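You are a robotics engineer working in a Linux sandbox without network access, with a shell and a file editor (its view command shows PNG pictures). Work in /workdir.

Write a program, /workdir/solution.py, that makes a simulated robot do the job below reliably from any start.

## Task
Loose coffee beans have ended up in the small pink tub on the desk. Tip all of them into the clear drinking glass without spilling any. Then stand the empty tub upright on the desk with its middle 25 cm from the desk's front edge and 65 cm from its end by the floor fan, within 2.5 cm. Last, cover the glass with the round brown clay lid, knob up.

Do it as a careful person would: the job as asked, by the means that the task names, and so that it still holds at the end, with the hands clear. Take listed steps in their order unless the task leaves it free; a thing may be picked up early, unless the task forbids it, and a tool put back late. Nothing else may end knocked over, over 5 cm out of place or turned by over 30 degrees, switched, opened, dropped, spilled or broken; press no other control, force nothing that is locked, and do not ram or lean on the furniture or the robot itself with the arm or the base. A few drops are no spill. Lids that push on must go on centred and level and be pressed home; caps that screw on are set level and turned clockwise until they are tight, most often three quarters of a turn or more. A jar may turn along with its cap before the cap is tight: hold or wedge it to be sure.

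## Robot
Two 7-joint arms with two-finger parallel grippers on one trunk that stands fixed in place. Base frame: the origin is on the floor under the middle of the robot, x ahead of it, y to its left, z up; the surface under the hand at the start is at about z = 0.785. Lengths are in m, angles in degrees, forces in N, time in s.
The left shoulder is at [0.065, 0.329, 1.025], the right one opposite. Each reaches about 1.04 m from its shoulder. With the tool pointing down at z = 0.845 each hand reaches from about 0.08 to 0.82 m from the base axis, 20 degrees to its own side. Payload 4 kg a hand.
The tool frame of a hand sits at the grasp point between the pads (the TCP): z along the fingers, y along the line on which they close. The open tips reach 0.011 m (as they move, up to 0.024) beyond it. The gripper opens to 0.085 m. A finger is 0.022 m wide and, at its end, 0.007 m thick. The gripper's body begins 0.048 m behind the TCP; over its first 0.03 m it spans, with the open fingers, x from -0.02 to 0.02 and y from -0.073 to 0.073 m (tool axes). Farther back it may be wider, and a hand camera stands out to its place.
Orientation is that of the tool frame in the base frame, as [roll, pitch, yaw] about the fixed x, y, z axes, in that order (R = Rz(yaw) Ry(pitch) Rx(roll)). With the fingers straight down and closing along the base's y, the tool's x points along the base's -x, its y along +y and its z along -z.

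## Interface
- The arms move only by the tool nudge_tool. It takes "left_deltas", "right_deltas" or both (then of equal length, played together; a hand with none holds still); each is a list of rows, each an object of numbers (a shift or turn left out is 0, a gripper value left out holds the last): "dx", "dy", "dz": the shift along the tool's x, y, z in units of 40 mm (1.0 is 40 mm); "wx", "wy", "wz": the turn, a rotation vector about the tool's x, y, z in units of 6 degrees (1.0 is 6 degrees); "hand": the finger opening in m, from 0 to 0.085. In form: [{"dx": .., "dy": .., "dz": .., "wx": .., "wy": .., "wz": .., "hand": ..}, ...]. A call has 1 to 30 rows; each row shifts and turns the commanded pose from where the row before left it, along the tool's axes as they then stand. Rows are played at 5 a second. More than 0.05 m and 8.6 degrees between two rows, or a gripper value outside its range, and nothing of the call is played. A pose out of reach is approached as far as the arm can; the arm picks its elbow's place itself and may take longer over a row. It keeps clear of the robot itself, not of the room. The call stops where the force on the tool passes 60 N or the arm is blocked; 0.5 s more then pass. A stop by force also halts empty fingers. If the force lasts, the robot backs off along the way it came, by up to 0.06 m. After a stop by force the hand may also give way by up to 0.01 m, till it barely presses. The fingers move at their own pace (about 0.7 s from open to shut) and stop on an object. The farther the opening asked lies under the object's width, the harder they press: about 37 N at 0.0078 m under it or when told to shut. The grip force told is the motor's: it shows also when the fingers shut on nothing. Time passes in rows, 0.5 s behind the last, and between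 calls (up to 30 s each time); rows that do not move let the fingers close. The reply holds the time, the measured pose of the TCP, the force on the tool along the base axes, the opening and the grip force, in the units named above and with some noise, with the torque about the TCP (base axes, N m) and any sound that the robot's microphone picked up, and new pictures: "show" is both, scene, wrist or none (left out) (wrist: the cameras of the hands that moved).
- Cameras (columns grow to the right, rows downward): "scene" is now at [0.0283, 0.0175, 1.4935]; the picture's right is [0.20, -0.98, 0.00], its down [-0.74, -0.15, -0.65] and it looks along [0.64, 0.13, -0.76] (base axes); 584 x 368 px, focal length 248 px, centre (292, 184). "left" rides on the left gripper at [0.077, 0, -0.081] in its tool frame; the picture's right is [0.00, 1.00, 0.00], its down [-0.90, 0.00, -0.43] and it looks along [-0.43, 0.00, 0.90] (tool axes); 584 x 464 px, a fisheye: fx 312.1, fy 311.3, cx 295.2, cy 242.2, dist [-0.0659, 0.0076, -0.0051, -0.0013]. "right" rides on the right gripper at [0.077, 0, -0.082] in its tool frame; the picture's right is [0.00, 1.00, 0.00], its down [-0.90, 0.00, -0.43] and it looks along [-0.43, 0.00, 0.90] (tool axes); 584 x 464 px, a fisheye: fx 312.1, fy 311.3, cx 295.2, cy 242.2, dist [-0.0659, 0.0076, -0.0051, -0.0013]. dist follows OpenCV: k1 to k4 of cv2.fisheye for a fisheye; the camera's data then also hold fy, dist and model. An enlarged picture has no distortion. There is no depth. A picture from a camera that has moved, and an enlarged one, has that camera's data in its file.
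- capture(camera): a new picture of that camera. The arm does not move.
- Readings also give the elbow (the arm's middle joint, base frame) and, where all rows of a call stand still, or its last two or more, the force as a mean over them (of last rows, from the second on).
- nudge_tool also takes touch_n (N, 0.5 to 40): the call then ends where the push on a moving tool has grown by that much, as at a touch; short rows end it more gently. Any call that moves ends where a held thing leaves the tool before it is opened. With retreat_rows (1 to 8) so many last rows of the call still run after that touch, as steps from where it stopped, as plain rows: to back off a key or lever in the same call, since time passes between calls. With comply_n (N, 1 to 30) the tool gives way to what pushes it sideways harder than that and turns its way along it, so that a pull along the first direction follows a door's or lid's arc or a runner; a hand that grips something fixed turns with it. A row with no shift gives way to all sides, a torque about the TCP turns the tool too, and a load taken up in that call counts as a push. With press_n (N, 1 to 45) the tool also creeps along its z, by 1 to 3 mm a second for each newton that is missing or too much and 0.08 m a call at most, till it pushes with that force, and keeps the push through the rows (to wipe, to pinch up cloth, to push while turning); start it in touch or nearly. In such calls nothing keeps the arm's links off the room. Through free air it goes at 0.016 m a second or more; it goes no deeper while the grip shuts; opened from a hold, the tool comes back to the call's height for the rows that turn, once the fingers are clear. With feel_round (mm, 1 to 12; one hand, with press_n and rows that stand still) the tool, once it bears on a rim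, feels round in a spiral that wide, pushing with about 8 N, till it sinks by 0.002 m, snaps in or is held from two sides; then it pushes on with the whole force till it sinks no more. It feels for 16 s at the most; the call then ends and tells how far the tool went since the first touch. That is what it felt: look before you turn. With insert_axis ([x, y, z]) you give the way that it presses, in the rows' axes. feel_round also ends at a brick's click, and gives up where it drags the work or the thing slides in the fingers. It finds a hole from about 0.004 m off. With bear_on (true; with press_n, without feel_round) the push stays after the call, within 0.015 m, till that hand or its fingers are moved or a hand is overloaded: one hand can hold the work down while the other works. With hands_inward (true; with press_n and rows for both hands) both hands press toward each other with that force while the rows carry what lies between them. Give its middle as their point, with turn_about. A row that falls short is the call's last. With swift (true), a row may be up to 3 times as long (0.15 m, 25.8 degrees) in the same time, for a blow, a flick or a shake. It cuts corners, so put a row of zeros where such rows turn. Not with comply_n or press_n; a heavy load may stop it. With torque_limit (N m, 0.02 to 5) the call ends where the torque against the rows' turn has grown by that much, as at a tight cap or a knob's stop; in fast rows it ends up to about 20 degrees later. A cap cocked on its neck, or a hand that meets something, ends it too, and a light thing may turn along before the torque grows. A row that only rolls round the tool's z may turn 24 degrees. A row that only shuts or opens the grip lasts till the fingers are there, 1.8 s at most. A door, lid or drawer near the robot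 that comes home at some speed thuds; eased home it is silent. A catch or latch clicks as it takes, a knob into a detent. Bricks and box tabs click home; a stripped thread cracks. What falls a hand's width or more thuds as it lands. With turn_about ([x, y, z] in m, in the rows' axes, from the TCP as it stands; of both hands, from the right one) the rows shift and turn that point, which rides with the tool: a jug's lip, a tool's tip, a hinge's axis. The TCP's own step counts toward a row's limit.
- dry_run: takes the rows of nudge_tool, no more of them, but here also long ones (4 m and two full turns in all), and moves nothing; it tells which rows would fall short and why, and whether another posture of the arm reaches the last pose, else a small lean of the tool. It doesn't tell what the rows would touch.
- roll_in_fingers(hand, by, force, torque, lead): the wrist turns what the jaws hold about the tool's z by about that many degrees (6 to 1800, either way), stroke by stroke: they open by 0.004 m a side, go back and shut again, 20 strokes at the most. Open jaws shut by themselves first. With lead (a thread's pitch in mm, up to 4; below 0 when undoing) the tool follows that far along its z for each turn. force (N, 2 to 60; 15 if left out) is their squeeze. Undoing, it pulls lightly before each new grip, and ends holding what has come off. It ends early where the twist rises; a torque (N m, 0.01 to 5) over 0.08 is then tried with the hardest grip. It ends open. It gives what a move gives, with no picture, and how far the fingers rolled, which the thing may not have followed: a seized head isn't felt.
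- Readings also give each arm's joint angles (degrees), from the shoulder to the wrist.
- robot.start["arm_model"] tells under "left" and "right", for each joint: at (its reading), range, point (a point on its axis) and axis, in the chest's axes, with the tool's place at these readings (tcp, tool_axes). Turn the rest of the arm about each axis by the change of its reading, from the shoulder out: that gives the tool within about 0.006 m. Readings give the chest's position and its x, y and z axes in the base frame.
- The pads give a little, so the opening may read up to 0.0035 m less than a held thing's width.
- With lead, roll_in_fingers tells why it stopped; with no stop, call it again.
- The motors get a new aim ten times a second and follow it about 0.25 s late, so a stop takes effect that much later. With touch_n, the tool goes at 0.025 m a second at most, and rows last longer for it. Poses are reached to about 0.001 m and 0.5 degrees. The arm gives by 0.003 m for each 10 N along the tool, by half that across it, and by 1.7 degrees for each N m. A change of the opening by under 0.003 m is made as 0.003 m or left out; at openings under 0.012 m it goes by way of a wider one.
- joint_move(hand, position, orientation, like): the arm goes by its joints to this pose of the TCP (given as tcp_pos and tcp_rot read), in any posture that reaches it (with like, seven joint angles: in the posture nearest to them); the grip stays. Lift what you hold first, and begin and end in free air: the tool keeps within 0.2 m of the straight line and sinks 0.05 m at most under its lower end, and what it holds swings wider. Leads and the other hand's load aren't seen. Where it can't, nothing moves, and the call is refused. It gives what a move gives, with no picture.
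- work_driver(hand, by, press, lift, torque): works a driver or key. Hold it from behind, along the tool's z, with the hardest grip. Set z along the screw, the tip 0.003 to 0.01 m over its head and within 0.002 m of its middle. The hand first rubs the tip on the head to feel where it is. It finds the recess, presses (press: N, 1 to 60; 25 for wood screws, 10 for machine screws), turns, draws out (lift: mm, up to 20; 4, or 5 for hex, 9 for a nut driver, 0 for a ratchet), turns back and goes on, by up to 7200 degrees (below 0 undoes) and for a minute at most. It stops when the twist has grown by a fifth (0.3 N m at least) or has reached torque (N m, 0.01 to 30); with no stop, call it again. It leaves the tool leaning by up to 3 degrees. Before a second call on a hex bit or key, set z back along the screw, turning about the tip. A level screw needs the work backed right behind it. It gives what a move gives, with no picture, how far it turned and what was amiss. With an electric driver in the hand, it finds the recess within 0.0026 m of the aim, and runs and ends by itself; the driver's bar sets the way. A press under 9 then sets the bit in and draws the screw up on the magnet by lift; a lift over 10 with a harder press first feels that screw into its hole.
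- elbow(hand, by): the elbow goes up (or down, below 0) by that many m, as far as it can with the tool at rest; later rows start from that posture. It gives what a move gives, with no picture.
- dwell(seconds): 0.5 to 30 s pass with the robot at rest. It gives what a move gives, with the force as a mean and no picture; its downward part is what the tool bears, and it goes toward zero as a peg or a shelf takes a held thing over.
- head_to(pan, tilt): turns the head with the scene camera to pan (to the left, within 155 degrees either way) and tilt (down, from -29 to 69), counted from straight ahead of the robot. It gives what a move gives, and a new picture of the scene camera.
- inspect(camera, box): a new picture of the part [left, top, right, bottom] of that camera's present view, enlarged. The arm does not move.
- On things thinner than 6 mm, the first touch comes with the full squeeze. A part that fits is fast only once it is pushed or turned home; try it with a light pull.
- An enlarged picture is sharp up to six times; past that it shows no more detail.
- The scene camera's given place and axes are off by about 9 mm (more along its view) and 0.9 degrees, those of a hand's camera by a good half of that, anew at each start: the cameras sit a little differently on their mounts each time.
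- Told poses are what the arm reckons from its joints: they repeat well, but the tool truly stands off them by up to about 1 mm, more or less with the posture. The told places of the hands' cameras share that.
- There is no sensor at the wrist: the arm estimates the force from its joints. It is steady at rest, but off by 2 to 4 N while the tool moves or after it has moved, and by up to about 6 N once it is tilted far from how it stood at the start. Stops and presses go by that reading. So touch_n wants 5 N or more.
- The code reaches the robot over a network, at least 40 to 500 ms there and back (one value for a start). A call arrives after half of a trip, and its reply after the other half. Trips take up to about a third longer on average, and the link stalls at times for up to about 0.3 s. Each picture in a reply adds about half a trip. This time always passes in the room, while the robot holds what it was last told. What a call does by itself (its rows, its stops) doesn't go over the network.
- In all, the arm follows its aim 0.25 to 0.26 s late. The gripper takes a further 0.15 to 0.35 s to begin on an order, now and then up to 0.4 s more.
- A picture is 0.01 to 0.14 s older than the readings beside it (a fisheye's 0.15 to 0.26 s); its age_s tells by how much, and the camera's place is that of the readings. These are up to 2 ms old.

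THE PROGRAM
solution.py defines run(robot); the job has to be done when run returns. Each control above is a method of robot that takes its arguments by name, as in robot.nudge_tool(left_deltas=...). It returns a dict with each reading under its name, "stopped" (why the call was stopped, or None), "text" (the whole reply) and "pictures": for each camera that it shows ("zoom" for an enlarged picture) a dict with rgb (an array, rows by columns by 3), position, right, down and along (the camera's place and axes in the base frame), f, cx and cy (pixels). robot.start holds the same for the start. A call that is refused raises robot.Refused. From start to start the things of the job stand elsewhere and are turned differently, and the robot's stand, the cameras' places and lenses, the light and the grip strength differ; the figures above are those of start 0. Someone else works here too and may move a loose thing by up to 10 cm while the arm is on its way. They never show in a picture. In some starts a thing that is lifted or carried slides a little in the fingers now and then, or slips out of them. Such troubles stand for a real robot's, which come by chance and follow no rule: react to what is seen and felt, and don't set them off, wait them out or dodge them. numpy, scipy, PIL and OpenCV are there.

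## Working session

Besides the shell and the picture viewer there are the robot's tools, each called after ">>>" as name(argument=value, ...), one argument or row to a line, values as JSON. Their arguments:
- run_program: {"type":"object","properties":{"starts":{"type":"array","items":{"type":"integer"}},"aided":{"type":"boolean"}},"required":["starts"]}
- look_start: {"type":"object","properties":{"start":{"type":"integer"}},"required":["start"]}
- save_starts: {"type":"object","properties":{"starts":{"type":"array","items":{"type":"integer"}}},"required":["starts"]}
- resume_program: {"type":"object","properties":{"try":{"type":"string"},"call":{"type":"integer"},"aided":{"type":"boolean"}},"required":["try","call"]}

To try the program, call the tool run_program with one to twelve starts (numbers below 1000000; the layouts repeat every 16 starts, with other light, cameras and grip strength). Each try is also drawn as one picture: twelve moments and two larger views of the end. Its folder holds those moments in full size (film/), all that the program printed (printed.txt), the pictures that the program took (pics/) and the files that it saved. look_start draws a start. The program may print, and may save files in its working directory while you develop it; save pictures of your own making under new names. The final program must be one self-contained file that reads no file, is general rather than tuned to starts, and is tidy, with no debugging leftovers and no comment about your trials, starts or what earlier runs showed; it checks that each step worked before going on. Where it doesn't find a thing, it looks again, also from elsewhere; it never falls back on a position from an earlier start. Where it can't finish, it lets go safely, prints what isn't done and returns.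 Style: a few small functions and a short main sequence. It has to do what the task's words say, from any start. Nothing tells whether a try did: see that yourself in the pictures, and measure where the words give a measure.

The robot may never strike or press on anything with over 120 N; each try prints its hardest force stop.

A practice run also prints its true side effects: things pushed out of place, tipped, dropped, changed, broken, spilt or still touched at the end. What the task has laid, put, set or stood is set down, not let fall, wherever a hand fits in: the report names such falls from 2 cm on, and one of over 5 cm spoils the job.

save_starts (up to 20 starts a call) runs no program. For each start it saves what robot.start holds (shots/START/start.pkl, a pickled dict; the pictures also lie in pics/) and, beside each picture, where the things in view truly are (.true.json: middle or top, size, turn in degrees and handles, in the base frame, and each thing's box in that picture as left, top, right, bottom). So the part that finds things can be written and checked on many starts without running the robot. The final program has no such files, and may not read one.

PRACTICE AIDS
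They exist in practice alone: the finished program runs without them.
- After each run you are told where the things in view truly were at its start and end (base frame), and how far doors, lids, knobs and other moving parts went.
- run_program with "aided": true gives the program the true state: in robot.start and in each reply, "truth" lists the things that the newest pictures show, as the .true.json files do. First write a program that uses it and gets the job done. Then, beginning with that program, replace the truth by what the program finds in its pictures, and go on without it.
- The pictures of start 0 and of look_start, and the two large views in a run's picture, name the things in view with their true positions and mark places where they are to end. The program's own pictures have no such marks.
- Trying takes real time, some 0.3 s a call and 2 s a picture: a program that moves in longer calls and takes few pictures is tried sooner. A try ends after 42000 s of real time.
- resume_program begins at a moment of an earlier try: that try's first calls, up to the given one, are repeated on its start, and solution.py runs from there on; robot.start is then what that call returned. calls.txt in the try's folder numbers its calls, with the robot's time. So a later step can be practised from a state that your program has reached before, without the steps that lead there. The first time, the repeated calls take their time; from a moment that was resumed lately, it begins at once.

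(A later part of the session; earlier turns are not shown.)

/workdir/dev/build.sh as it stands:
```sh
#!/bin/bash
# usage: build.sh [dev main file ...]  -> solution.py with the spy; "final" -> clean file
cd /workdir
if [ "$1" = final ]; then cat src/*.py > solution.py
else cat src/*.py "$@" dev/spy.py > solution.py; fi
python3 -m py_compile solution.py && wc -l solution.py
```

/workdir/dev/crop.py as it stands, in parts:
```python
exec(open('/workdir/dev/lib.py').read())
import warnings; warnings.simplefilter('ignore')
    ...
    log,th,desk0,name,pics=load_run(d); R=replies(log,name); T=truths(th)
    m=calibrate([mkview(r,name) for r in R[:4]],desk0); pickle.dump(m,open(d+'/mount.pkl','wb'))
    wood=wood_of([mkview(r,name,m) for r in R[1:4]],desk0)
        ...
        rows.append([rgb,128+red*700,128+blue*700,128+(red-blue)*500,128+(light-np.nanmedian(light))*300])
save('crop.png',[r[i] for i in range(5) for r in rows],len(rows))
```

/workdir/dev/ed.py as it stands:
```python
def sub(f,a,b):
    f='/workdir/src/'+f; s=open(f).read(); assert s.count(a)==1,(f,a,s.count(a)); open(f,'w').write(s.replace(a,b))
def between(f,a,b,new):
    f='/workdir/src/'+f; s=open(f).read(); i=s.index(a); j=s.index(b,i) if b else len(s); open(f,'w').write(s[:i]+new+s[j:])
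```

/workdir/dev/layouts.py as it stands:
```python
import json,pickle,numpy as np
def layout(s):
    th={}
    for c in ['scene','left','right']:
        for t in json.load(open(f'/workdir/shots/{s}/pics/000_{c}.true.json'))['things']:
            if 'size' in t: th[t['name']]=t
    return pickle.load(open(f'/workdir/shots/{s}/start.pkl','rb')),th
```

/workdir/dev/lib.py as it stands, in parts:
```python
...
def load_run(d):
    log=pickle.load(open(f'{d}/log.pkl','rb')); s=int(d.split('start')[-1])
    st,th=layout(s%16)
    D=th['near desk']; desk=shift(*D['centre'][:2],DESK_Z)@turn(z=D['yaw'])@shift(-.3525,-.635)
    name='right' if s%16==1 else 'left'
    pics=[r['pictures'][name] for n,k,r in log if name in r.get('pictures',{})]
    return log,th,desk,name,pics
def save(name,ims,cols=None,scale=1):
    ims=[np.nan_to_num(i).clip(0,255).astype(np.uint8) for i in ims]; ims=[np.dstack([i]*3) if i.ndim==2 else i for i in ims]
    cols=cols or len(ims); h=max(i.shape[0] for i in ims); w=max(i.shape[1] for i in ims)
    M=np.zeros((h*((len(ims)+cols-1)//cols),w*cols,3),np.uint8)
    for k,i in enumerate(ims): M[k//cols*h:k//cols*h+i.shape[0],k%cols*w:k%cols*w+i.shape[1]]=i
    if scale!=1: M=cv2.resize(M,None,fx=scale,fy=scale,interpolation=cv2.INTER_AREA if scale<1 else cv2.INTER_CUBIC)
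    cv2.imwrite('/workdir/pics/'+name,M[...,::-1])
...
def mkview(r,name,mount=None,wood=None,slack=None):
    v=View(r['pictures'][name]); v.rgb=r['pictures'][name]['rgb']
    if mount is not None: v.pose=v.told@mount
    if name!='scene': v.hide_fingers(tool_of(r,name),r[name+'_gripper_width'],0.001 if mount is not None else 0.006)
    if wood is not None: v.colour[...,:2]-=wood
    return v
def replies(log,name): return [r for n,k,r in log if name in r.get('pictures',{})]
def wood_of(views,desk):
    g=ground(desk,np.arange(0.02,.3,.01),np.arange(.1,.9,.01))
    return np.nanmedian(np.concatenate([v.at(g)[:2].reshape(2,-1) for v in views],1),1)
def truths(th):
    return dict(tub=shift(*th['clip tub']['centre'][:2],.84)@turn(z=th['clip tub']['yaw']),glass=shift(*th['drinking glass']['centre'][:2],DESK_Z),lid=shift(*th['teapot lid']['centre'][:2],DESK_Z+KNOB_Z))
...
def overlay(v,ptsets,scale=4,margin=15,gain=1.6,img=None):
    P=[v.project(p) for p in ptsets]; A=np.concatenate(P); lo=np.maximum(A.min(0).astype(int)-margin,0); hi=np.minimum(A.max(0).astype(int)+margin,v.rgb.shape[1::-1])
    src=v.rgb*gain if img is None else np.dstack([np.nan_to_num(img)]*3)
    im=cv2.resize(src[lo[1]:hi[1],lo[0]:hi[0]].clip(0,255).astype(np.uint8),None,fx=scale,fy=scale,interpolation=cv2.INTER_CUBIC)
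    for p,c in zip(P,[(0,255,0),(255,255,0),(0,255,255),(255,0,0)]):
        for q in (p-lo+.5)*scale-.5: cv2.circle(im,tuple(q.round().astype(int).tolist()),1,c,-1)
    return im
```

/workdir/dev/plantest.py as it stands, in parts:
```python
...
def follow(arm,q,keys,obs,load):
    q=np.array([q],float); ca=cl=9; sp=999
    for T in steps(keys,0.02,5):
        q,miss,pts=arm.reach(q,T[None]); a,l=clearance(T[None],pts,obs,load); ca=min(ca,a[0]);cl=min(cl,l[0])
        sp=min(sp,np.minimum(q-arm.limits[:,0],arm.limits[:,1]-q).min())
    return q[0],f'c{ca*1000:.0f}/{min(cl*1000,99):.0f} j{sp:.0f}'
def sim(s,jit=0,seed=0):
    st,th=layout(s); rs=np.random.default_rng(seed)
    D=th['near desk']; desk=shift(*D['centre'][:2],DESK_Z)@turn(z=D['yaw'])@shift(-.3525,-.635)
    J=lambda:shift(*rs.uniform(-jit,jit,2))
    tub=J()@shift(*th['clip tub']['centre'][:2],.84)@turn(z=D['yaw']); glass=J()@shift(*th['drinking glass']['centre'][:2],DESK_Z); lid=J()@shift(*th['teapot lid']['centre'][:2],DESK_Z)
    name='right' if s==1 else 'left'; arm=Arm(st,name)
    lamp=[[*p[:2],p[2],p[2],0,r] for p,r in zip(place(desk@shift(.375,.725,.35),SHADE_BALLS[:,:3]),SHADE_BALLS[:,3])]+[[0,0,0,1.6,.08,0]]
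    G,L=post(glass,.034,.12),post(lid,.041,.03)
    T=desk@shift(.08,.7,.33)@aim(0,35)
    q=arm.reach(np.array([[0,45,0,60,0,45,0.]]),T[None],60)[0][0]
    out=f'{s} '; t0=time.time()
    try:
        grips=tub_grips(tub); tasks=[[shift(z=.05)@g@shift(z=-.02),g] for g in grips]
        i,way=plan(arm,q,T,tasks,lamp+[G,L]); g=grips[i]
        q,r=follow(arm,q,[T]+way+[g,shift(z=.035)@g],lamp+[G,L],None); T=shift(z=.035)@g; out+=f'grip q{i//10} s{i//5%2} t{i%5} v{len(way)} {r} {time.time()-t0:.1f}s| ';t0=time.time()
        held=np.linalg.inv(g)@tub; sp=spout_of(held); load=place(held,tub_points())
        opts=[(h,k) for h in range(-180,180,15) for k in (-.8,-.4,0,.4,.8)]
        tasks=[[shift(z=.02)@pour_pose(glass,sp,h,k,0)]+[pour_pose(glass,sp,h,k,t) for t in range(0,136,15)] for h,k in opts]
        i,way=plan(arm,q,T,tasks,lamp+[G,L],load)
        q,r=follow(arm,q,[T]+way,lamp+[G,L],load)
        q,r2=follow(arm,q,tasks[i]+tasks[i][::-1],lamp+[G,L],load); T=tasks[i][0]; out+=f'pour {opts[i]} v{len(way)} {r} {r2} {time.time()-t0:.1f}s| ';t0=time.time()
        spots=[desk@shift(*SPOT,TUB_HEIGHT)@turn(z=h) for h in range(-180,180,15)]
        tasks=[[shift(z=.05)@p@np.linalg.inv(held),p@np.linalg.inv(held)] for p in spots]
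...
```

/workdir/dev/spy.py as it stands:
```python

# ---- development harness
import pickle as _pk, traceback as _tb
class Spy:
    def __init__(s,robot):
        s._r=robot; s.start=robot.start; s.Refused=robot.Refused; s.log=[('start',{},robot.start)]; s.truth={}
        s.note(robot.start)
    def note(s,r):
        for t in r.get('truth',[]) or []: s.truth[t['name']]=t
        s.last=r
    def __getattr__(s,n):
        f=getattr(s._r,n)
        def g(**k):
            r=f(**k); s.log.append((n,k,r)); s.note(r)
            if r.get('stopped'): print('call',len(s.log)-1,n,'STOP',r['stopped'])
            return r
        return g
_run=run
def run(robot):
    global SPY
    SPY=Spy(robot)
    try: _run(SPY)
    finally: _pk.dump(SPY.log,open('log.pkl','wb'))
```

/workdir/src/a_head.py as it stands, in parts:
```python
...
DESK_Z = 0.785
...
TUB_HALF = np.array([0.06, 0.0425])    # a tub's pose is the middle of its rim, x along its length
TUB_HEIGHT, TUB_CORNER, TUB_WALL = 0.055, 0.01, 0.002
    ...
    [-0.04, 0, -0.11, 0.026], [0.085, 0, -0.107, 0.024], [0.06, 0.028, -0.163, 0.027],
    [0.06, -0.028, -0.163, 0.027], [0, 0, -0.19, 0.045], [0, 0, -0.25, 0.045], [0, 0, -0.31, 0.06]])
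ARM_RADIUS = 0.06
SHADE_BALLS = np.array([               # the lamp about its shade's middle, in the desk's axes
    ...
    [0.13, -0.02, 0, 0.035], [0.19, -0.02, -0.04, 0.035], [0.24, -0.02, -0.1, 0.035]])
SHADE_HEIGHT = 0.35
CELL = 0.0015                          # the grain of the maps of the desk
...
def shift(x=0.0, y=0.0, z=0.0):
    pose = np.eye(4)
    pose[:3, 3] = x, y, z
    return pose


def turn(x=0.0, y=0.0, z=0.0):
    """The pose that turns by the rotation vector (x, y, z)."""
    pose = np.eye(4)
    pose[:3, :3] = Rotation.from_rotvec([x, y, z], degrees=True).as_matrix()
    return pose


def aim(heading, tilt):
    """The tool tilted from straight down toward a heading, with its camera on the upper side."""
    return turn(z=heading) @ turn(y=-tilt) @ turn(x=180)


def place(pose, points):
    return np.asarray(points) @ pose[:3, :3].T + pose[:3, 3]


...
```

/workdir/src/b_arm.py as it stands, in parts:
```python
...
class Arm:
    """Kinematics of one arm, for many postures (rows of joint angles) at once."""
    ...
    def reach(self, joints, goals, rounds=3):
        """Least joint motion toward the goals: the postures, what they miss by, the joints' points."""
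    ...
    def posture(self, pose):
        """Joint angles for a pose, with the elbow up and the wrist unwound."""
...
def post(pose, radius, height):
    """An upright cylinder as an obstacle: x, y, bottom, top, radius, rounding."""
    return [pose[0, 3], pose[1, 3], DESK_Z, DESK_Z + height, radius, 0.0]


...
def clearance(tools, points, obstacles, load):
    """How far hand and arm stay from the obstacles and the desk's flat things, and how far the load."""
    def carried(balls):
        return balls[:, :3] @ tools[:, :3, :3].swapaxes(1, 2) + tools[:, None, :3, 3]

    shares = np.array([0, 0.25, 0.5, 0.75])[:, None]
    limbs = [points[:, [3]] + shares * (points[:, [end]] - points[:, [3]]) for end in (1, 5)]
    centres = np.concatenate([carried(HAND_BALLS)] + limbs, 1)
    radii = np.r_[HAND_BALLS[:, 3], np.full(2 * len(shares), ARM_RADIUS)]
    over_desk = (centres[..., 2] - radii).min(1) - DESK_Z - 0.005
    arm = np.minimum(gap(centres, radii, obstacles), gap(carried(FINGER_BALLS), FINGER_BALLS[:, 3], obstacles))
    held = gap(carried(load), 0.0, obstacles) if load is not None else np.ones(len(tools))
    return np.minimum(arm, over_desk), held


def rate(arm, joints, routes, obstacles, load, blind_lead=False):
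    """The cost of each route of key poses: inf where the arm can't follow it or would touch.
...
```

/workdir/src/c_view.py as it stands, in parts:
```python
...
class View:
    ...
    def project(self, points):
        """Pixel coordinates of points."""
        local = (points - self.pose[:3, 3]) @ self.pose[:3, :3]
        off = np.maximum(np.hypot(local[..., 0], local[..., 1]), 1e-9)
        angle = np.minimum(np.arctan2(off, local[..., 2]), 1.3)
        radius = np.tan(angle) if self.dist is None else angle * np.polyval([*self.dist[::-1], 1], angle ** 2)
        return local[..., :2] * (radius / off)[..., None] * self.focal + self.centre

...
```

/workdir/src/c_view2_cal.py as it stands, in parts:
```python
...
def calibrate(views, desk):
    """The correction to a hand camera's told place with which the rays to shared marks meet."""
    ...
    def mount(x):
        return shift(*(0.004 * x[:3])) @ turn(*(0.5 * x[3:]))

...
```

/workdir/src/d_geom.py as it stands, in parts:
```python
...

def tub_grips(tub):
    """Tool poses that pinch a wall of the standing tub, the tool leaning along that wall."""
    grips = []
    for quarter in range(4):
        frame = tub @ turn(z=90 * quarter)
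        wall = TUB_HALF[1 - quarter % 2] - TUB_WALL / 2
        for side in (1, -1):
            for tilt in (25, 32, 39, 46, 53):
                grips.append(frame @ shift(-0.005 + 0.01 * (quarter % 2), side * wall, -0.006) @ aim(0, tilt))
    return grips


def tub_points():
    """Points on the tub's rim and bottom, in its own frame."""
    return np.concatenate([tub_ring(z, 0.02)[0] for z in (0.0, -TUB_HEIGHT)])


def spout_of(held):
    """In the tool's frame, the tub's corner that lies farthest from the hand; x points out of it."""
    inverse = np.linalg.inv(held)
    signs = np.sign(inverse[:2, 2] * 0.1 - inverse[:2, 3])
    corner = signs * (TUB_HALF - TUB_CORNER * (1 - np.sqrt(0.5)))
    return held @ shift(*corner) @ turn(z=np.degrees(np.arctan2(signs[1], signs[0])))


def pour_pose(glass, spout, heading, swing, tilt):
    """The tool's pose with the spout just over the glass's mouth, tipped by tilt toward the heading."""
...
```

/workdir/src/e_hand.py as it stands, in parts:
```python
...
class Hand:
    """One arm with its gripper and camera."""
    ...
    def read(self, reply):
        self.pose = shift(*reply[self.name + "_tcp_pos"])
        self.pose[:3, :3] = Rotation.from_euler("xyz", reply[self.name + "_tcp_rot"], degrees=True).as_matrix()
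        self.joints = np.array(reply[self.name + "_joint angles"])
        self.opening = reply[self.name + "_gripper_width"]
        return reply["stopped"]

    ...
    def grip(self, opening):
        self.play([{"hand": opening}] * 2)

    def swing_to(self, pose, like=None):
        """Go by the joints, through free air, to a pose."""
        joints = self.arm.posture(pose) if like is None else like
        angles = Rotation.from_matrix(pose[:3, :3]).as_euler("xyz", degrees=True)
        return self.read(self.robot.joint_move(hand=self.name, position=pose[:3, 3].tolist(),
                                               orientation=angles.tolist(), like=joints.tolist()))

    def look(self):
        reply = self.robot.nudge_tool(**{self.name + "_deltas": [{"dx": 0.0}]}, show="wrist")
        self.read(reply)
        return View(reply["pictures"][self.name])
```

```bash
cd /workdir; cat > dev/closeups.py <<'E'
def run(robot):
    D=robot.truth['near desk']; desk=shift(*D['centre'][:2],DESK_Z)@turn(z=D['yaw'])@shift(-.3525,-.635)
    hand,idle=Hand(robot,'left'),Hand(robot,'right')
    idle.swing_to(shift(.25,-.55,1.2)@aim(180,0),idle.joints); hand.grip(.04)
    for T in [shift(.09,.42,.33)@aim(-15,30),shift(.09,.42,.33)@aim(45,30),shift(.08,.55,.45)@aim(14,70),shift(.09,.8,.33)@aim(15,30),shift(.09,.8,.33)@aim(-45,30)]:
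        hand.swing_to(desk@T); hand.look()
    for T in [shift(.1,.9,.35)@aim(-40,75),shift(.25,1.0,.27)@aim(-65,80),shift(.38,1.02,.27)@aim(-90,80),shift(.1,.9,.35)@aim(-40,70),shift(.14,.75,.25)@aim(-15,80),shift(.14,.6,.25)@aim(15,80),shift(.2,.47,.27)@aim(50,80),shift(.33,.42,.27)@aim(75,80)]:
        try: hand.swing_to(desk@T); hand.look()
        except robot.Refused as e: print(T[:3,3],e)
E
dev/build.sh dev/closeups.py
```

```text
686 solution.py
```

>>> run_program(
  starts=[0],
  aided=true,
)

```text
start 0: the program ran to its end; ended at 95 s after 26 calls; force stops 0; side effects: none; picture: runs/010_start0/film.png
truly, at the start (base frame, m): clip tub middle [0.857, 0.339, 0.812], turned 0.0 degrees; drinking glass middle [0.681, 0.377, 0.845], turned -8.0 degrees; near desk middle [0.802, 0.175, 0.392], turned 0.0 degrees; teapot lid middle [0.548, 0.182, 0.8], turned -110.0 degrees
truly, at the end (base frame, m): clip tub middle [0.857, 0.339, 0.812], turned 0.0 degrees; drinking glass middle [0.681, 0.377, 0.845], turned -8.0 degrees; near desk middle [0.802, 0.175, 0.392], turned 0.0 degrees; teapot lid middle [0.548, 0.182, 0.8], turned -110.0 degrees; ballpoint pen middle [0.785, -0.09, 0.79], turned 65.0 degrees; study lamp shade middle [0.84, 0.248, 1.136], turned to -70.0 degrees (shut -70.0, open 10.0); ballpoint pen middle [0.75, -0.23, 0.79], turned 110.0 degrees; alarm clock middle [0.98, 0.03, 0.869], turned -50.0 degrees; mobile phone middle [0.9, -0.15, 0.789], turned 20.0 degrees; tape roll middle [0.965, -0.09, 0.8], turned -47.0 degrees
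truly, parts that move: study lamp shade turns from -70 (shut) to 10 (open) degrees: -70 at the start, -70 to -70 on the way, -70 at the end
[0.38 1.02 0.27] it found no way there; nothing moved
[0.33 0.42 0.27] it found no way there; nothing moved
```

```bash
cd /workdir; cat > /tmp/t.py <<'E'
exec(open('/workdir/dev/lib.py').read())
import warnings; warnings.simplefilter('ignore')
d='runs/010_start0'
log,th,desk0,name,pics=load_run(d); R=replies(log,name); T=truths(th)
for sel in (R[1:6],R):
    m=calibrate([mkview(r,name) for r in sel],desk0); x,res,num,J=calibrate.info
    print((x*[4,4,4,.5,.5,.5]).round(2),len(res),(np.sqrt(np.diag(np.linalg.inv(J.T@J)))*[4,4,4,.5,.5,.5]).round(2))
pickle.dump(m,open(d+'/mount.pkl','wb'))
wood=wood_of([mkview(r,name,m) for r in R[1:4]],desk0)
V=[mkview(r,name,m,wood) for r in [R[3]]+R[6:]]
xs,ys,zs=np.arange(.24,.52,.003),np.arange(.6,.84,.003),np.arange(.2,.48,.003)
G=np.stack(np.meshgrid(xs,ys,zs,indexing='ij'),-1); P=place(desk0,G.reshape(len(xs),-1,3))
keep=np.ones(P.shape[:2],bool); ims=[]
for v in V:
    red,blue,_=v.colour.transpose(2,0,1)
    mk=((blue>.18)&(red<-.3)).astype(np.uint8); n,lab,st,_=cv2.connectedComponentsWithStats(mk); big=(lab==1+st[1:,4].argmax()).astype(np.uint8)
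    hull=cv2.fillConvexPoly(np.zeros_like(big),cv2.convexHull(cv2.findNonZero(big)),1)
    ok=np.maximum(hull,np.isnan(red)).astype(np.float32)
    keep&=cv2.remap(ok,v.project(P).astype(np.float32),None,cv2.INTER_LINEAR,borderValue=1)>.3
K=keep.reshape(G.shape[:3]); pts=G[K]; np.save('dev/shade.npy',pts); print(pts.min(0),pts.max(0),pts.mean(0))
low=np.where(K.any(2),zs[K.argmax(2)],np.nan)
print('     ',(ys[::5]*1000).round().astype(int))
for i in range(0,len(xs),5): print(round(xs[i],3),np.nan_to_num(low[i,::5]*1000).round().astype(int))
from scipy.spatial import ConvexHull
H=place(desk0,pts[ConvexHull(pts).vertices])
save('crop.png',[overlay(v,[H],scale=1.6,margin=40) for v in V],4)
E
python3 /tmp/t.py
```

```text
[-1.48 -0.76  8.25 -0.2  -0.66  0.36] 397 [0.21 0.3  0.2  0.02 0.02 0.01]
[-2.36 -2.33  7.65 -0.3  -0.54  0.35] 1748 [0.13 0.12 0.08 0.01 0.01 0.01]
[0.294 0.66  0.287] [0.462 0.756 0.425] [0.37414733 0.70538973 0.35967231]
      [600 615 630 645 660 675 690 705 720 735 750 765 780 795 810 825]
0.24 [0 0 0 0 0 0 0 0 0 0 0 0 0 0 0 0]
0.255 [0 0 0 0 0 0 0 0 0 0 0 0 0 0 0 0]
0.27 [0 0 0 0 0 0 0 0 0 0 0 0 0 0 0 0]
0.285 [0 0 0 0 0 0 0 0 0 0 0 0 0 0 0 0]
0.3 [  0   0   0   0   0   0   0   0 320 326   0   0   0   0   0   0]
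0.315 [  0   0   0   0   0   0   0 308 314 332 371   0   0   0   0   0]
0.33 [  0   0   0   0   0   0 305 302 323 341 377   0   0   0   0   0]
0.345 [  0   0   0   0   0   0 299 311 329 350 380   0   0   0   0   0]
0.36 [  0   0   0   0   0 296 299 320 338 359 389   0   0   0   0   0]
0.375 [  0   0   0   0   0 290 308 329 347 368 398   0   0   0   0   0]
0.39 [  0   0   0   0   0 296 317 338 356 377 401   0   0   0   0   0]
0.405 [  0   0   0   0 287 305 326 347 365 389 413   0   0   0   0   0]
0.42 [  0   0   0   0   0 314 335 353 374 398   0   0   0   0   0   0]
0.435 [  0   0   0   0   0   0 344 362 389 410   0   0   0   0   0   0]
0.45 [  0   0   0   0   0   0   0 374 398   0   0   0   0   0   0   0]
0.465 [0 0 0 0 0 0 0 0 0 0 0 0 0 0 0 0]
0.48 [0 0 0 0 0 0 0 0 0 0 0 0 0 0 0 0]
0.495 [0 0 0 0 0 0 0 0 0 0 0 0 0 0 0 0]
0.51 [0 0 0 0 0 0 0 0 0 0 0 0 0 0 0 0]
```

View /workdir/pics/crop.png

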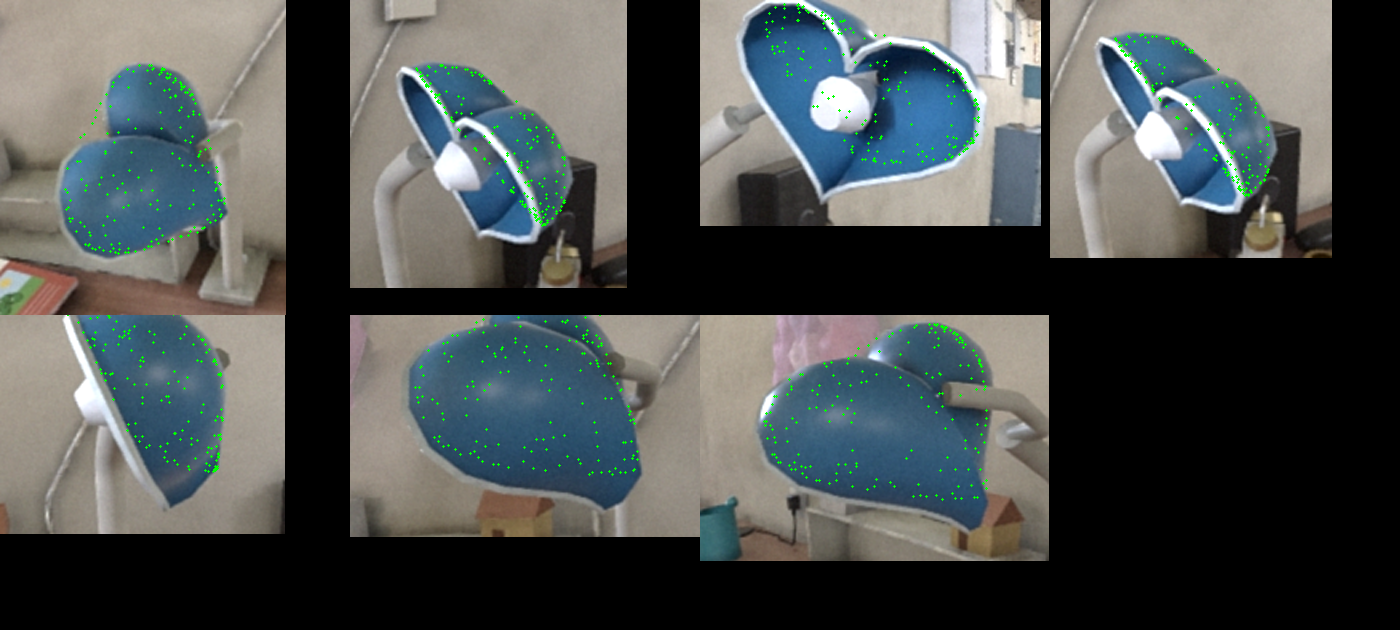

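```bash
cd /workdir; python3 - <<'E'
s=open('/tmp/t.py').read()
s=s.replace("n,lab,st,_=cv2.connectedComponentsWithStats(mk); big=(lab==1+st[1:,4].argmax()).astype(np.uint8)","mk=cv2.morphologyEx(mk,cv2.MORPH_OPEN,np.ones((2,2))); n,lab,st,_=cv2.connectedComponentsWithStats(cv2.dilate(mk,np.ones((15,15)))); big=cv2.dilate(((lab==1+st[1:,4].argmax())&(mk>0)).astype(np.uint8),cv2.getStructuringElement(cv2.MORPH_ELLIPSE,(11,11)))")
s+='''
from scipy.cluster.vq import kmeans2
from scipy.optimize import minimize
from scipy.ndimage import binary_erosion
S=G[K&~binary_erosion(K)][::3]; Hh=ConvexHull(pts).equations
for n in (7,9):
    c,l=kmeans2(S,n,minit='++',seed=1); x0=np.c_[c,np.full(n,.035)].ravel()
    def f(x):
        B=x.reshape(-1,4); out=(np.linalg.norm(S[:,None]-B[:,:3],axis=2)-B[:,3]).min(1)
        over=(B[:,:3]@Hh[:,:3].T+Hh[:,3]+B[:,3:]).max(1)
        return 1e4*(np.maximum(out,0)**2).mean()*60+1e4*(np.maximum(over,0)**2*np.where(B[:,2]<.35,3,.5)).sum()
    x=minimize(f,x0,method='Powell').x; B=x.reshape(-1,4)
    print(n,(B-[.375,.72,.35,0]).round(3).tolist(),(np.linalg.norm(S[:,None]-B[:,:3],axis=2)-B[:,3]).min(1).max(),(B[:,:3]@Hh[:,:3].T+Hh[:,3]+B[:,3:]).max(1).round(3))
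'''
open('/tmp/t.py','w').write(s)
E
python3 /tmp/t.py | tail -26
```

```text
[-1.48 -0.76  8.25 -0.2  -0.66  0.36] 397 [0.21 0.3  0.2  0.02 0.02 0.01]
[-2.36 -2.33  7.65 -0.3  -0.54  0.35] 1748 [0.13 0.12 0.08 0.01 0.01 0.01]
[0.279 0.651 0.248] [0.489 0.771 0.431] [0.38854385 0.70747083 0.34910183]
      [600 615 630 645 660 675 690 705 720 735 750 765 780 795 810 825]
0.24 [0 0 0 0 0 0 0 0 0 0 0 0 0 0 0 0]
0.255 [0 0 0 0 0 0 0 0 0 0 0 0 0 0 0 0]
0.27 [0 0 0 0 0 0 0 0 0 0 0 0 0 0 0 0]
0.285 [  0   0   0   0   0   0   0   0 323 323   0   0   0   0   0   0]
0.3 [  0   0   0   0   0   0   0 314 305 317 356   0   0   0   0   0]
0.315 [  0   0   0   0   0   0 305 296 293 320 359   0   0   0   0   0]
0.33 [  0   0   0   0   0   0 296 287 290 323 365   0   0   0   0   0]
0.345 [  0   0   0   0   0 296 287 281 290 326 368   0   0   0   0   0]
0.36 [  0   0   0   0   0 287 278 272 293 332 374   0   0   0   0   0]
0.375 [  0   0   0   0   0 278 269 269 299 338 377 398   0   0   0   0]
0.39 [  0   0   0   0 284 269 263 272 302 341 383 401   0   0   0   0]
0.405 [  0   0   0   0 275 260 254 272 305 344 386 404   0   0   0   0]
0.42 [  0   0   0   0 266 254 251 275 308 350 392 407   0   0   0   0]
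0.435 [  0   0   0   0   0 254 254 278 314 353 398   0   0   0   0   0]
0.45 [  0   0   0   0   0   0 275 290 317 356 401   0   0   0   0   0]
0.465 [  0   0   0   0   0   0   0 314 332 362   0   0   0   0   0   0]
0.48 [  0   0   0   0   0   0   0   0 359 389   0   0   0   0   0   0]
0.495 [0 0 0 0 0 0 0 0 0 0 0 0 0 0 0 0]
0.51 [0 0 0 0 0 0 0 0 0 0 0 0 0 0 0 0]
7 [[-0.024, -0.019, -0.044, 0.028], [0.061, 0.008, 0.049, 0.049], [0.036, -0.037, -0.059, 0.037], [-0.047, -0.005, 0.0, 0.049], [0.075, -0.01, -0.009, 0.023], [0.022, -0.018, 0.005, 0.054], [0.005, 0.011, 0.036, 0.037]] 0.018813042034637836 [0.004 0.02  0.008 0.018 0.004 0.014 0.008]
9 [[0.003, -0.021, -0.007, 0.038], [0.059, 0.008, 0.05, 0.044], [0.036, -0.037, -0.06, 0.035], [-0.049, -0.004, 0.0, 0.051], [0.068, -0.011, 0.0, 0.04], [0.024, -0.01, 0.023, 0.046], [0.007, 0.018, 0.04, 0.032], [-0.01, -0.025, -0.044, 0.031], [0.024, -0.026, -0.019, 0.039]] 0.01595846772756679 [0.    0.015 0.007 0.02  0.015 0.005 0.007 0.003 0.001]
```

View /workdir/pics/crop.png

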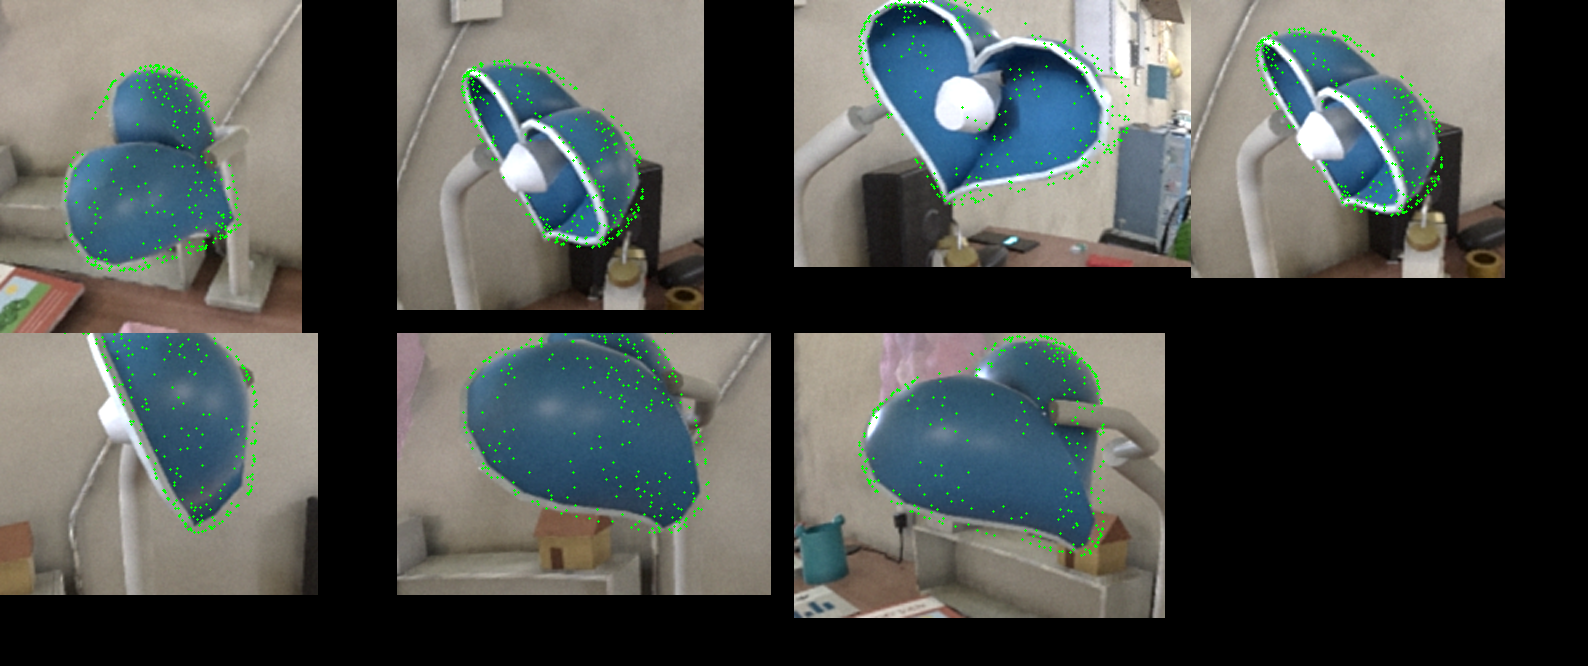

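```bash
cd /workdir; python3 - <<'E'
exec(open('/workdir/dev/ed.py').read())
between('a_head.py','ARM_RADIUS = ','SHADE_HEIGHT','''ARM_RADIUS = 0.052
SHADE_BALLS = np.array([               # the lamp about its shade's middle, in the desk's axes
    [-0.047, -0.005, 0, 0.052], [0.02, -0.01, 0, 0.058], [0.06, 0.005, 0.04, 0.052],
    [-0.012, -0.025, -0.047, 0.032], [0.04, -0.035, -0.07, 0.033], [0.075, -0.015, -0.02, 0.035],
    [0.13, -0.02, 0, 0.03], [0.19, -0.02, -0.03, 0.03], [0.235, -0.02, -0.09, 0.03]])
''')
sub('a_head.py','[0, 0, -0.31, 0.06]','[0, 0, -0.31, 0.055]')
sub('b_arm.py','shares = np.array([0, 0.25, 0.5, 0.75])[:, None]','shares = np.arange(0, 1, 1 / 6)[:, None]')
between('d_geom.py','def tub_grips','def tub_points','''def tub_grips():
    """In the tub's frame, tool poses that pinch one of its walls, the tool leaning along that wall."""
    return [turn(z=90 * quarter) @ shift(-0.005, side * (TUB_HALF[1 - quarter % 2] - TUB_WALL / 2), tilt / 5000 - 0.012)
            @ aim(0, tilt) for quarter in range(4) for side in (1, -1) for tilt in (30, 40, 50, 60)]


''')
s=open('/workdir/dev/plantest.py').read()
s=s.replace("grips=tub_grips(tub); tasks=[[shift(z=.05)@g@shift(z=-.02),g] for g in grips]","grips=[tub@g for g in tub_grips()]; tasks=[[g@shift(z=-.07),g,shift(z=.015)@g] for g in grips]")
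s=s.replace("shift(z=.035)","shift(z=.015)").replace("q{i//10} s{i//5%2} t{i%5}","q{i//8} s{i//4%2} t{i%4}").replace(".375,.725,.35",".375,.72,.35")
s=s.replace("T=desk@shift(.08,.7,.33)@aim(0,35)\n    q=arm.reach(np.array([[0,45,0,60,0,45,0.]]),T[None],60)[0][0]","T=desk@shift(.09,.8,.33)@aim(-15,30)\n    q=arm.posture(T)")
open('/workdir/dev/plantest.py','w').write(s)
E
python3 dev/plantest.py 0 0
```

```text
0 grip q0 s0 t0 v3 c17/99 j41 0.3s| pour (-105, 0) v3 c28/28 j23 c27/3 j36 0.9s| put 0 v3 c45/25 j37 0.3s| lid (-15, 12) v3 c29/99 j39 | cover 15 v1 c19/9 j44
1 grip q0 s1 t0 v3 c50/99 j30 0.3s| pour (15, 0.8) v3 c78/10 j10 c27/3 j10 0.9s| put 0 v3 c51/28 j17 0.3s| lid (-180, 12) v3 c32/99 j24 | cover -90 v3 c19/9 j31
2 grip q0 s0 t3 v3 c19/99 j48 0.2s| pour (-90, 0) v3 c38/29 j53 c57/3 j30 0.9s| put -30 v3 c40/35 j33 0.3s| lid (-75, 12) v3 c37/99 j36 | cover -15 v3 c19/9 j52
3 grip q0 s0 t0 v1 c57/99 j52 0.3s| pour (-90, 0) v3 c77/28 j43 c27/3 j21 1.0s| put 15 v3 c42/29 j49 0.3s| lid (-30, 22) v3 c27/99 j48 | cover 45 v3 c20/9 j51
4 grip q0 s0 t1 v1 c48/99 j46 0.3s| pour (-105, 0) v3 c78/20 j51 c54/3 j13 1.0s| put -45 v3 c33/24 j54 0.3s| lid (-75, 12) v3 c24/99 j51 | cover -90 v3 c19/9 j38
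5 grip q0 s0 t0 v1 c51/99 j23 0.3s| FAIL
6 grip q0 s1 t1 v3 c45/99 j46 0.4s| pour (-30, 0.8) v3 c64/29 j31 c54/3 j24 1.1s| put -75 v3 c59/35 j36 0.3s| lid (-135, 12) v3 c32/99 j41 | cover -105 v3 c19/9 j31
7 grip q0 s1 t3 v3 c44/99 j39 0.3s| FAIL
8 grip q0 s0 t1 v1 c55/99 j43 0.3s| pour (-45, 0) v3 c65/28 j10 c45/3 j6 1.0s| put -45 v3 c37/34 j11 0.4s| lid (-90, 12) v3 c23/99 j38 | cover -90 v3 c19/9 j35
9 grip q0 s0 t3 v3 c44/99 j31 0.4s| FAIL
10 grip q0 s0 t3 v3 c42/99 j44 0.4s| pour (-90, 0) v3 c50/29 j55 c57/3 j29 1.0s| put -15 v3 c44/29 j26 0.3s| lid (45, 12) v3 c35/99 j26 | cover 105 v3 c19/9 j24
11 grip q0 s0 t1 v1 c64/99 j46 0.3s| pour (-90, 0) v3 c62/29 j54 c54/3 j23 1.0s| put -45 v3 c38/39 j56 0.3s| lid (-75, 12) v3 c27/99 j52 | cover 0 v3 c19/9 j40
12 grip q0 s0 t3 v3 c44/99 j38 0.3s| pour (-90, 0) v3 c38/29 j54 c57/3 j34 1.0s| put -30 v3 c44/35 j43 0.3s| lid (-60, 12) v3 c35/99 j44 | cover -30 v3 c19/9 j45
13 grip q0 s0 t2 v3 c59/99 j48 0.3s| pour (-105, 0) v3 c47/29 j46 c58/3 j8 1.0s| put -60 v3 c46/33 j48 0.3s| lid (-90, 12) v3 c27/99 j56 | cover -105 v3 c19/9 j38
14 grip q0 s1 t1 v3 c51/99 j52 0.4s| pour (75, 0) v3 c39/22 j54 c40/3 j12 1.1s| put 15 v3 c42/40 j64 0.3s| lid (-30, 12) v3 c32/99 j45 | cover 30 v3 c19/9 j44
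15 grip q0 s1 t1 v1 c47/99 j47 0.4s| pour (-30, 0.8) v3 c52/29 j33 c54/3 j22 1.1s| put -75 v3 c28/35 j34 0.3s| lid (-135, 12) v3 c32/99 j32 | cover -105 v3 c19/9 j34
```

```bash
cd /workdir; cat > dev/pourtest.py <<'E'
exec(open('/workdir/dev/plantest.py').read().split('def sim')[0])
def table(s,jit,seed,top):
    st,th=layout(s); rs=np.random.default_rng(seed)
    D=th['near desk']; desk=shift(*D['centre'][:2],DESK_Z)@turn(z=D['yaw'])@shift(-.3525,-.635)
    J=lambda:shift(*rs.uniform(-jit,jit,2))
    tub=J()@shift(*th['clip tub']['centre'][:2],.84)@turn(z=D['yaw']); glass=J()@shift(*th['drinking glass']['centre'][:2],DESK_Z); lid=J()@shift(*th['teapot lid']['centre'][:2],DESK_Z)
    name='right' if s==1 else 'left'; arm=Arm(st,name)
    lamp=[[*p[:2],p[2],p[2],0,r] for p,r in zip(place(desk@shift(.375,.72,.35),SHADE_BALLS[:,:3]),SHADE_BALLS[:,3])]+[[0,0,0,1.6,.08,0]]
    obs=lamp+[post(glass,.034,.12),post(lid,.041,.03)]
    T=desk@shift(.09,.8,.33)@aim(-15,30); q0=arm.posture(T)
    grips=[tub@g for g in tub_grips()]
    c=rate(arm,q0,[[T,g@shift(z=-.07),g,shift(z=.015)@g] for g in grips],obs,None,True)
    out=f"{s} glass {(np.linalg.inv(desk)@glass)[:2,3].round(2)} tub {(np.linalg.inv(desk)@tub)[:2,3].round(2)} "
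    for i in np.flatnonzero(np.isfinite(c)):
        g=grips[i]; q,_=follow(arm,q0,[T,g],obs,None)
        held=np.linalg.inv(g)@tub; sp=spout_of(held); load=place(held,tub_points())
        opts=[(h,k) for h in range(-180,180,15) for k in (-.8,-.4,0,.4,.8)]
        tasks=[[shift(z=.015)@g,shift(z=.02)@pour_pose(glass,sp,h,k,0)]+[pour_pose(glass,sp,h,k,t) for t in np.linspace(0,top,10)] for h,k in opts]
        cc=rate(arm,q,tasks,obs,load,True)
        out+=f' q{i//8}s{i//4%2}t{i%4}:{c[i]:.0f}+'+(f'{cc.min():.0f}/{np.isfinite(cc).sum()}' if np.isfinite(cc.min()) else 'X')
    print(out,flush=True)
for s in map(int,sys.argv[4:] or range(16)): table(s,float(sys.argv[1]),s+int(sys.argv[2]),float(sys.argv[3]))
E
time python3 dev/pourtest.py 0 0 135
```

```text
0 glass [0.23 0.84] tub [0.41 0.8 ]  q0s0t0:6+45/6 q0s1t2:6+52/9
1 glass [0.12 0.72] tub [0.33 0.63]  q0s0t0:5+44/9 q0s0t1:3+44/6 q0s1t0:2+64/3 q0s1t1:3+63/4 q1s0t0:5+71/1 q1s0t3:6+X q1s1t0:7+X q1s1t1:5+X q1s1t2:6+X
2 glass [0.21 0.86] tub [0.51 0.71]  q0s0t3:4+45/13 q0s1t3:8+44/8
3 glass [0.17 0.82] tub [0.37 0.85]  q0s0t0:1+44/14 q0s0t1:2+43/12 q0s0t2:5+43/13 q0s1t0:3+44/10
4 glass [0.12 0.66] tub [0.48 0.84]  q0s0t0:2+44/7 q0s0t1:2+44/8 q0s0t2:2+44/7 q0s0t3:2+44/9 q0s1t2:2+63/6 q0s1t3:2+63/5
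5 glass [0.15 0.89] tub [0.41 0.87]  q0s0t0:2+X q0s0t2:7+49/3 q0s1t0:4+45/5 q0s1t1:4+64/2 q0s1t2:9+70/1 q3s0t0:4+46/3 q3s1t0:2+64/1 q3s1t1:3+X q3s1t2:3+X q3s1t3:5+X
6 glass [0.07 0.82] tub [0.37 0.61]  q0s0t1:3+69/1 q0s0t2:2+X q0s0t3:3+64/6 q0s1t0:2+65/5 q0s1t1:2+64/7 q0s1t2:2+X q0s1t3:3+71/1 q3s1t2:6+59/4 q3s1t3:4+X
7 glass [0.06 0.67] tub [0.47 0.65]  q0s0t3:5+90/1 q0s1t2:5+64/7 q0s1t3:3+X
8 glass [0.06 0.86] tub [0.35 0.77]  q0s0t0:2+63/2 q0s0t1:1+50/2 q0s0t2:2+X q0s0t3:3+69/1 q0s1t1:2+46/8 q0s1t2:2+66/3 q0s1t3:2+72/1 q3s1t0:3+62/4 q3s1t1:3+64/4 q3s1t2:4+66/2 q3s1t3:5+X
9 glass [0.06 0.87] tub [0.39 0.69]  q0s0t1:6+70/1 q0s0t2:2+66/3 q0s0t3:2+72/1 q0s1t1:5+63/5 q0s1t2:2+65/5 q0s1t3:2+67/2
10 glass [0.15 0.87] tub [0.46 0.7 ]  q0s0t2:8+44/12 q0s0t3:2+45/10 q0s1t2:9+45/11 q0s1t3:3+70/3
11 glass [0.14 0.86] tub [0.44 0.88]  q0s0t0:2+44/14 q0s0t1:1+44/10 q0s0t2:2+44/10 q0s0t3:3+44/8 q0s1t0:4+63/7 q0s1t1:1+62/8 q0s1t2:2+62/6 q0s1t3:4+47/9
12 glass [0.21 0.87] tub [0.43 0.7 ]  q0s0t2:4+44/12 q0s0t3:2+44/10 q0s1t2:4+43/12 q0s1t3:2+44/13
13 glass [0.05 0.74] tub [0.51 0.89]  q0s0t1:2+46/3 q0s0t2:2+46/2 q0s0t3:3+X q0s1t1:2+63/5 q0s1t2:2+62/5 q0s1t3:2+62/11
14 glass [0.23 0.84] tub [0.37 0.64]  q0s0t1:4+44/8 q0s0t2:2+44/9 q0s0t3:2+61/5 q0s1t0:2+62/7 q0s1t1:2+46/10 q0s1t2:2+43/9 q0s1t3:3+42/6
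15 glass [0.05 0.78] tub [0.41 0.89]  q0s0t0:1+46/4 q0s0t1:1+46/1 q0s0t2:2+46/2 q0s0t3:3+X q0s1t0:1+63/5 q0s1t1:1+62/5 q0s1t2:2+62/5 q0s1t3:3+48/13
real	0m49.130s
user	0m48.038s
sys	0m0.274s
```

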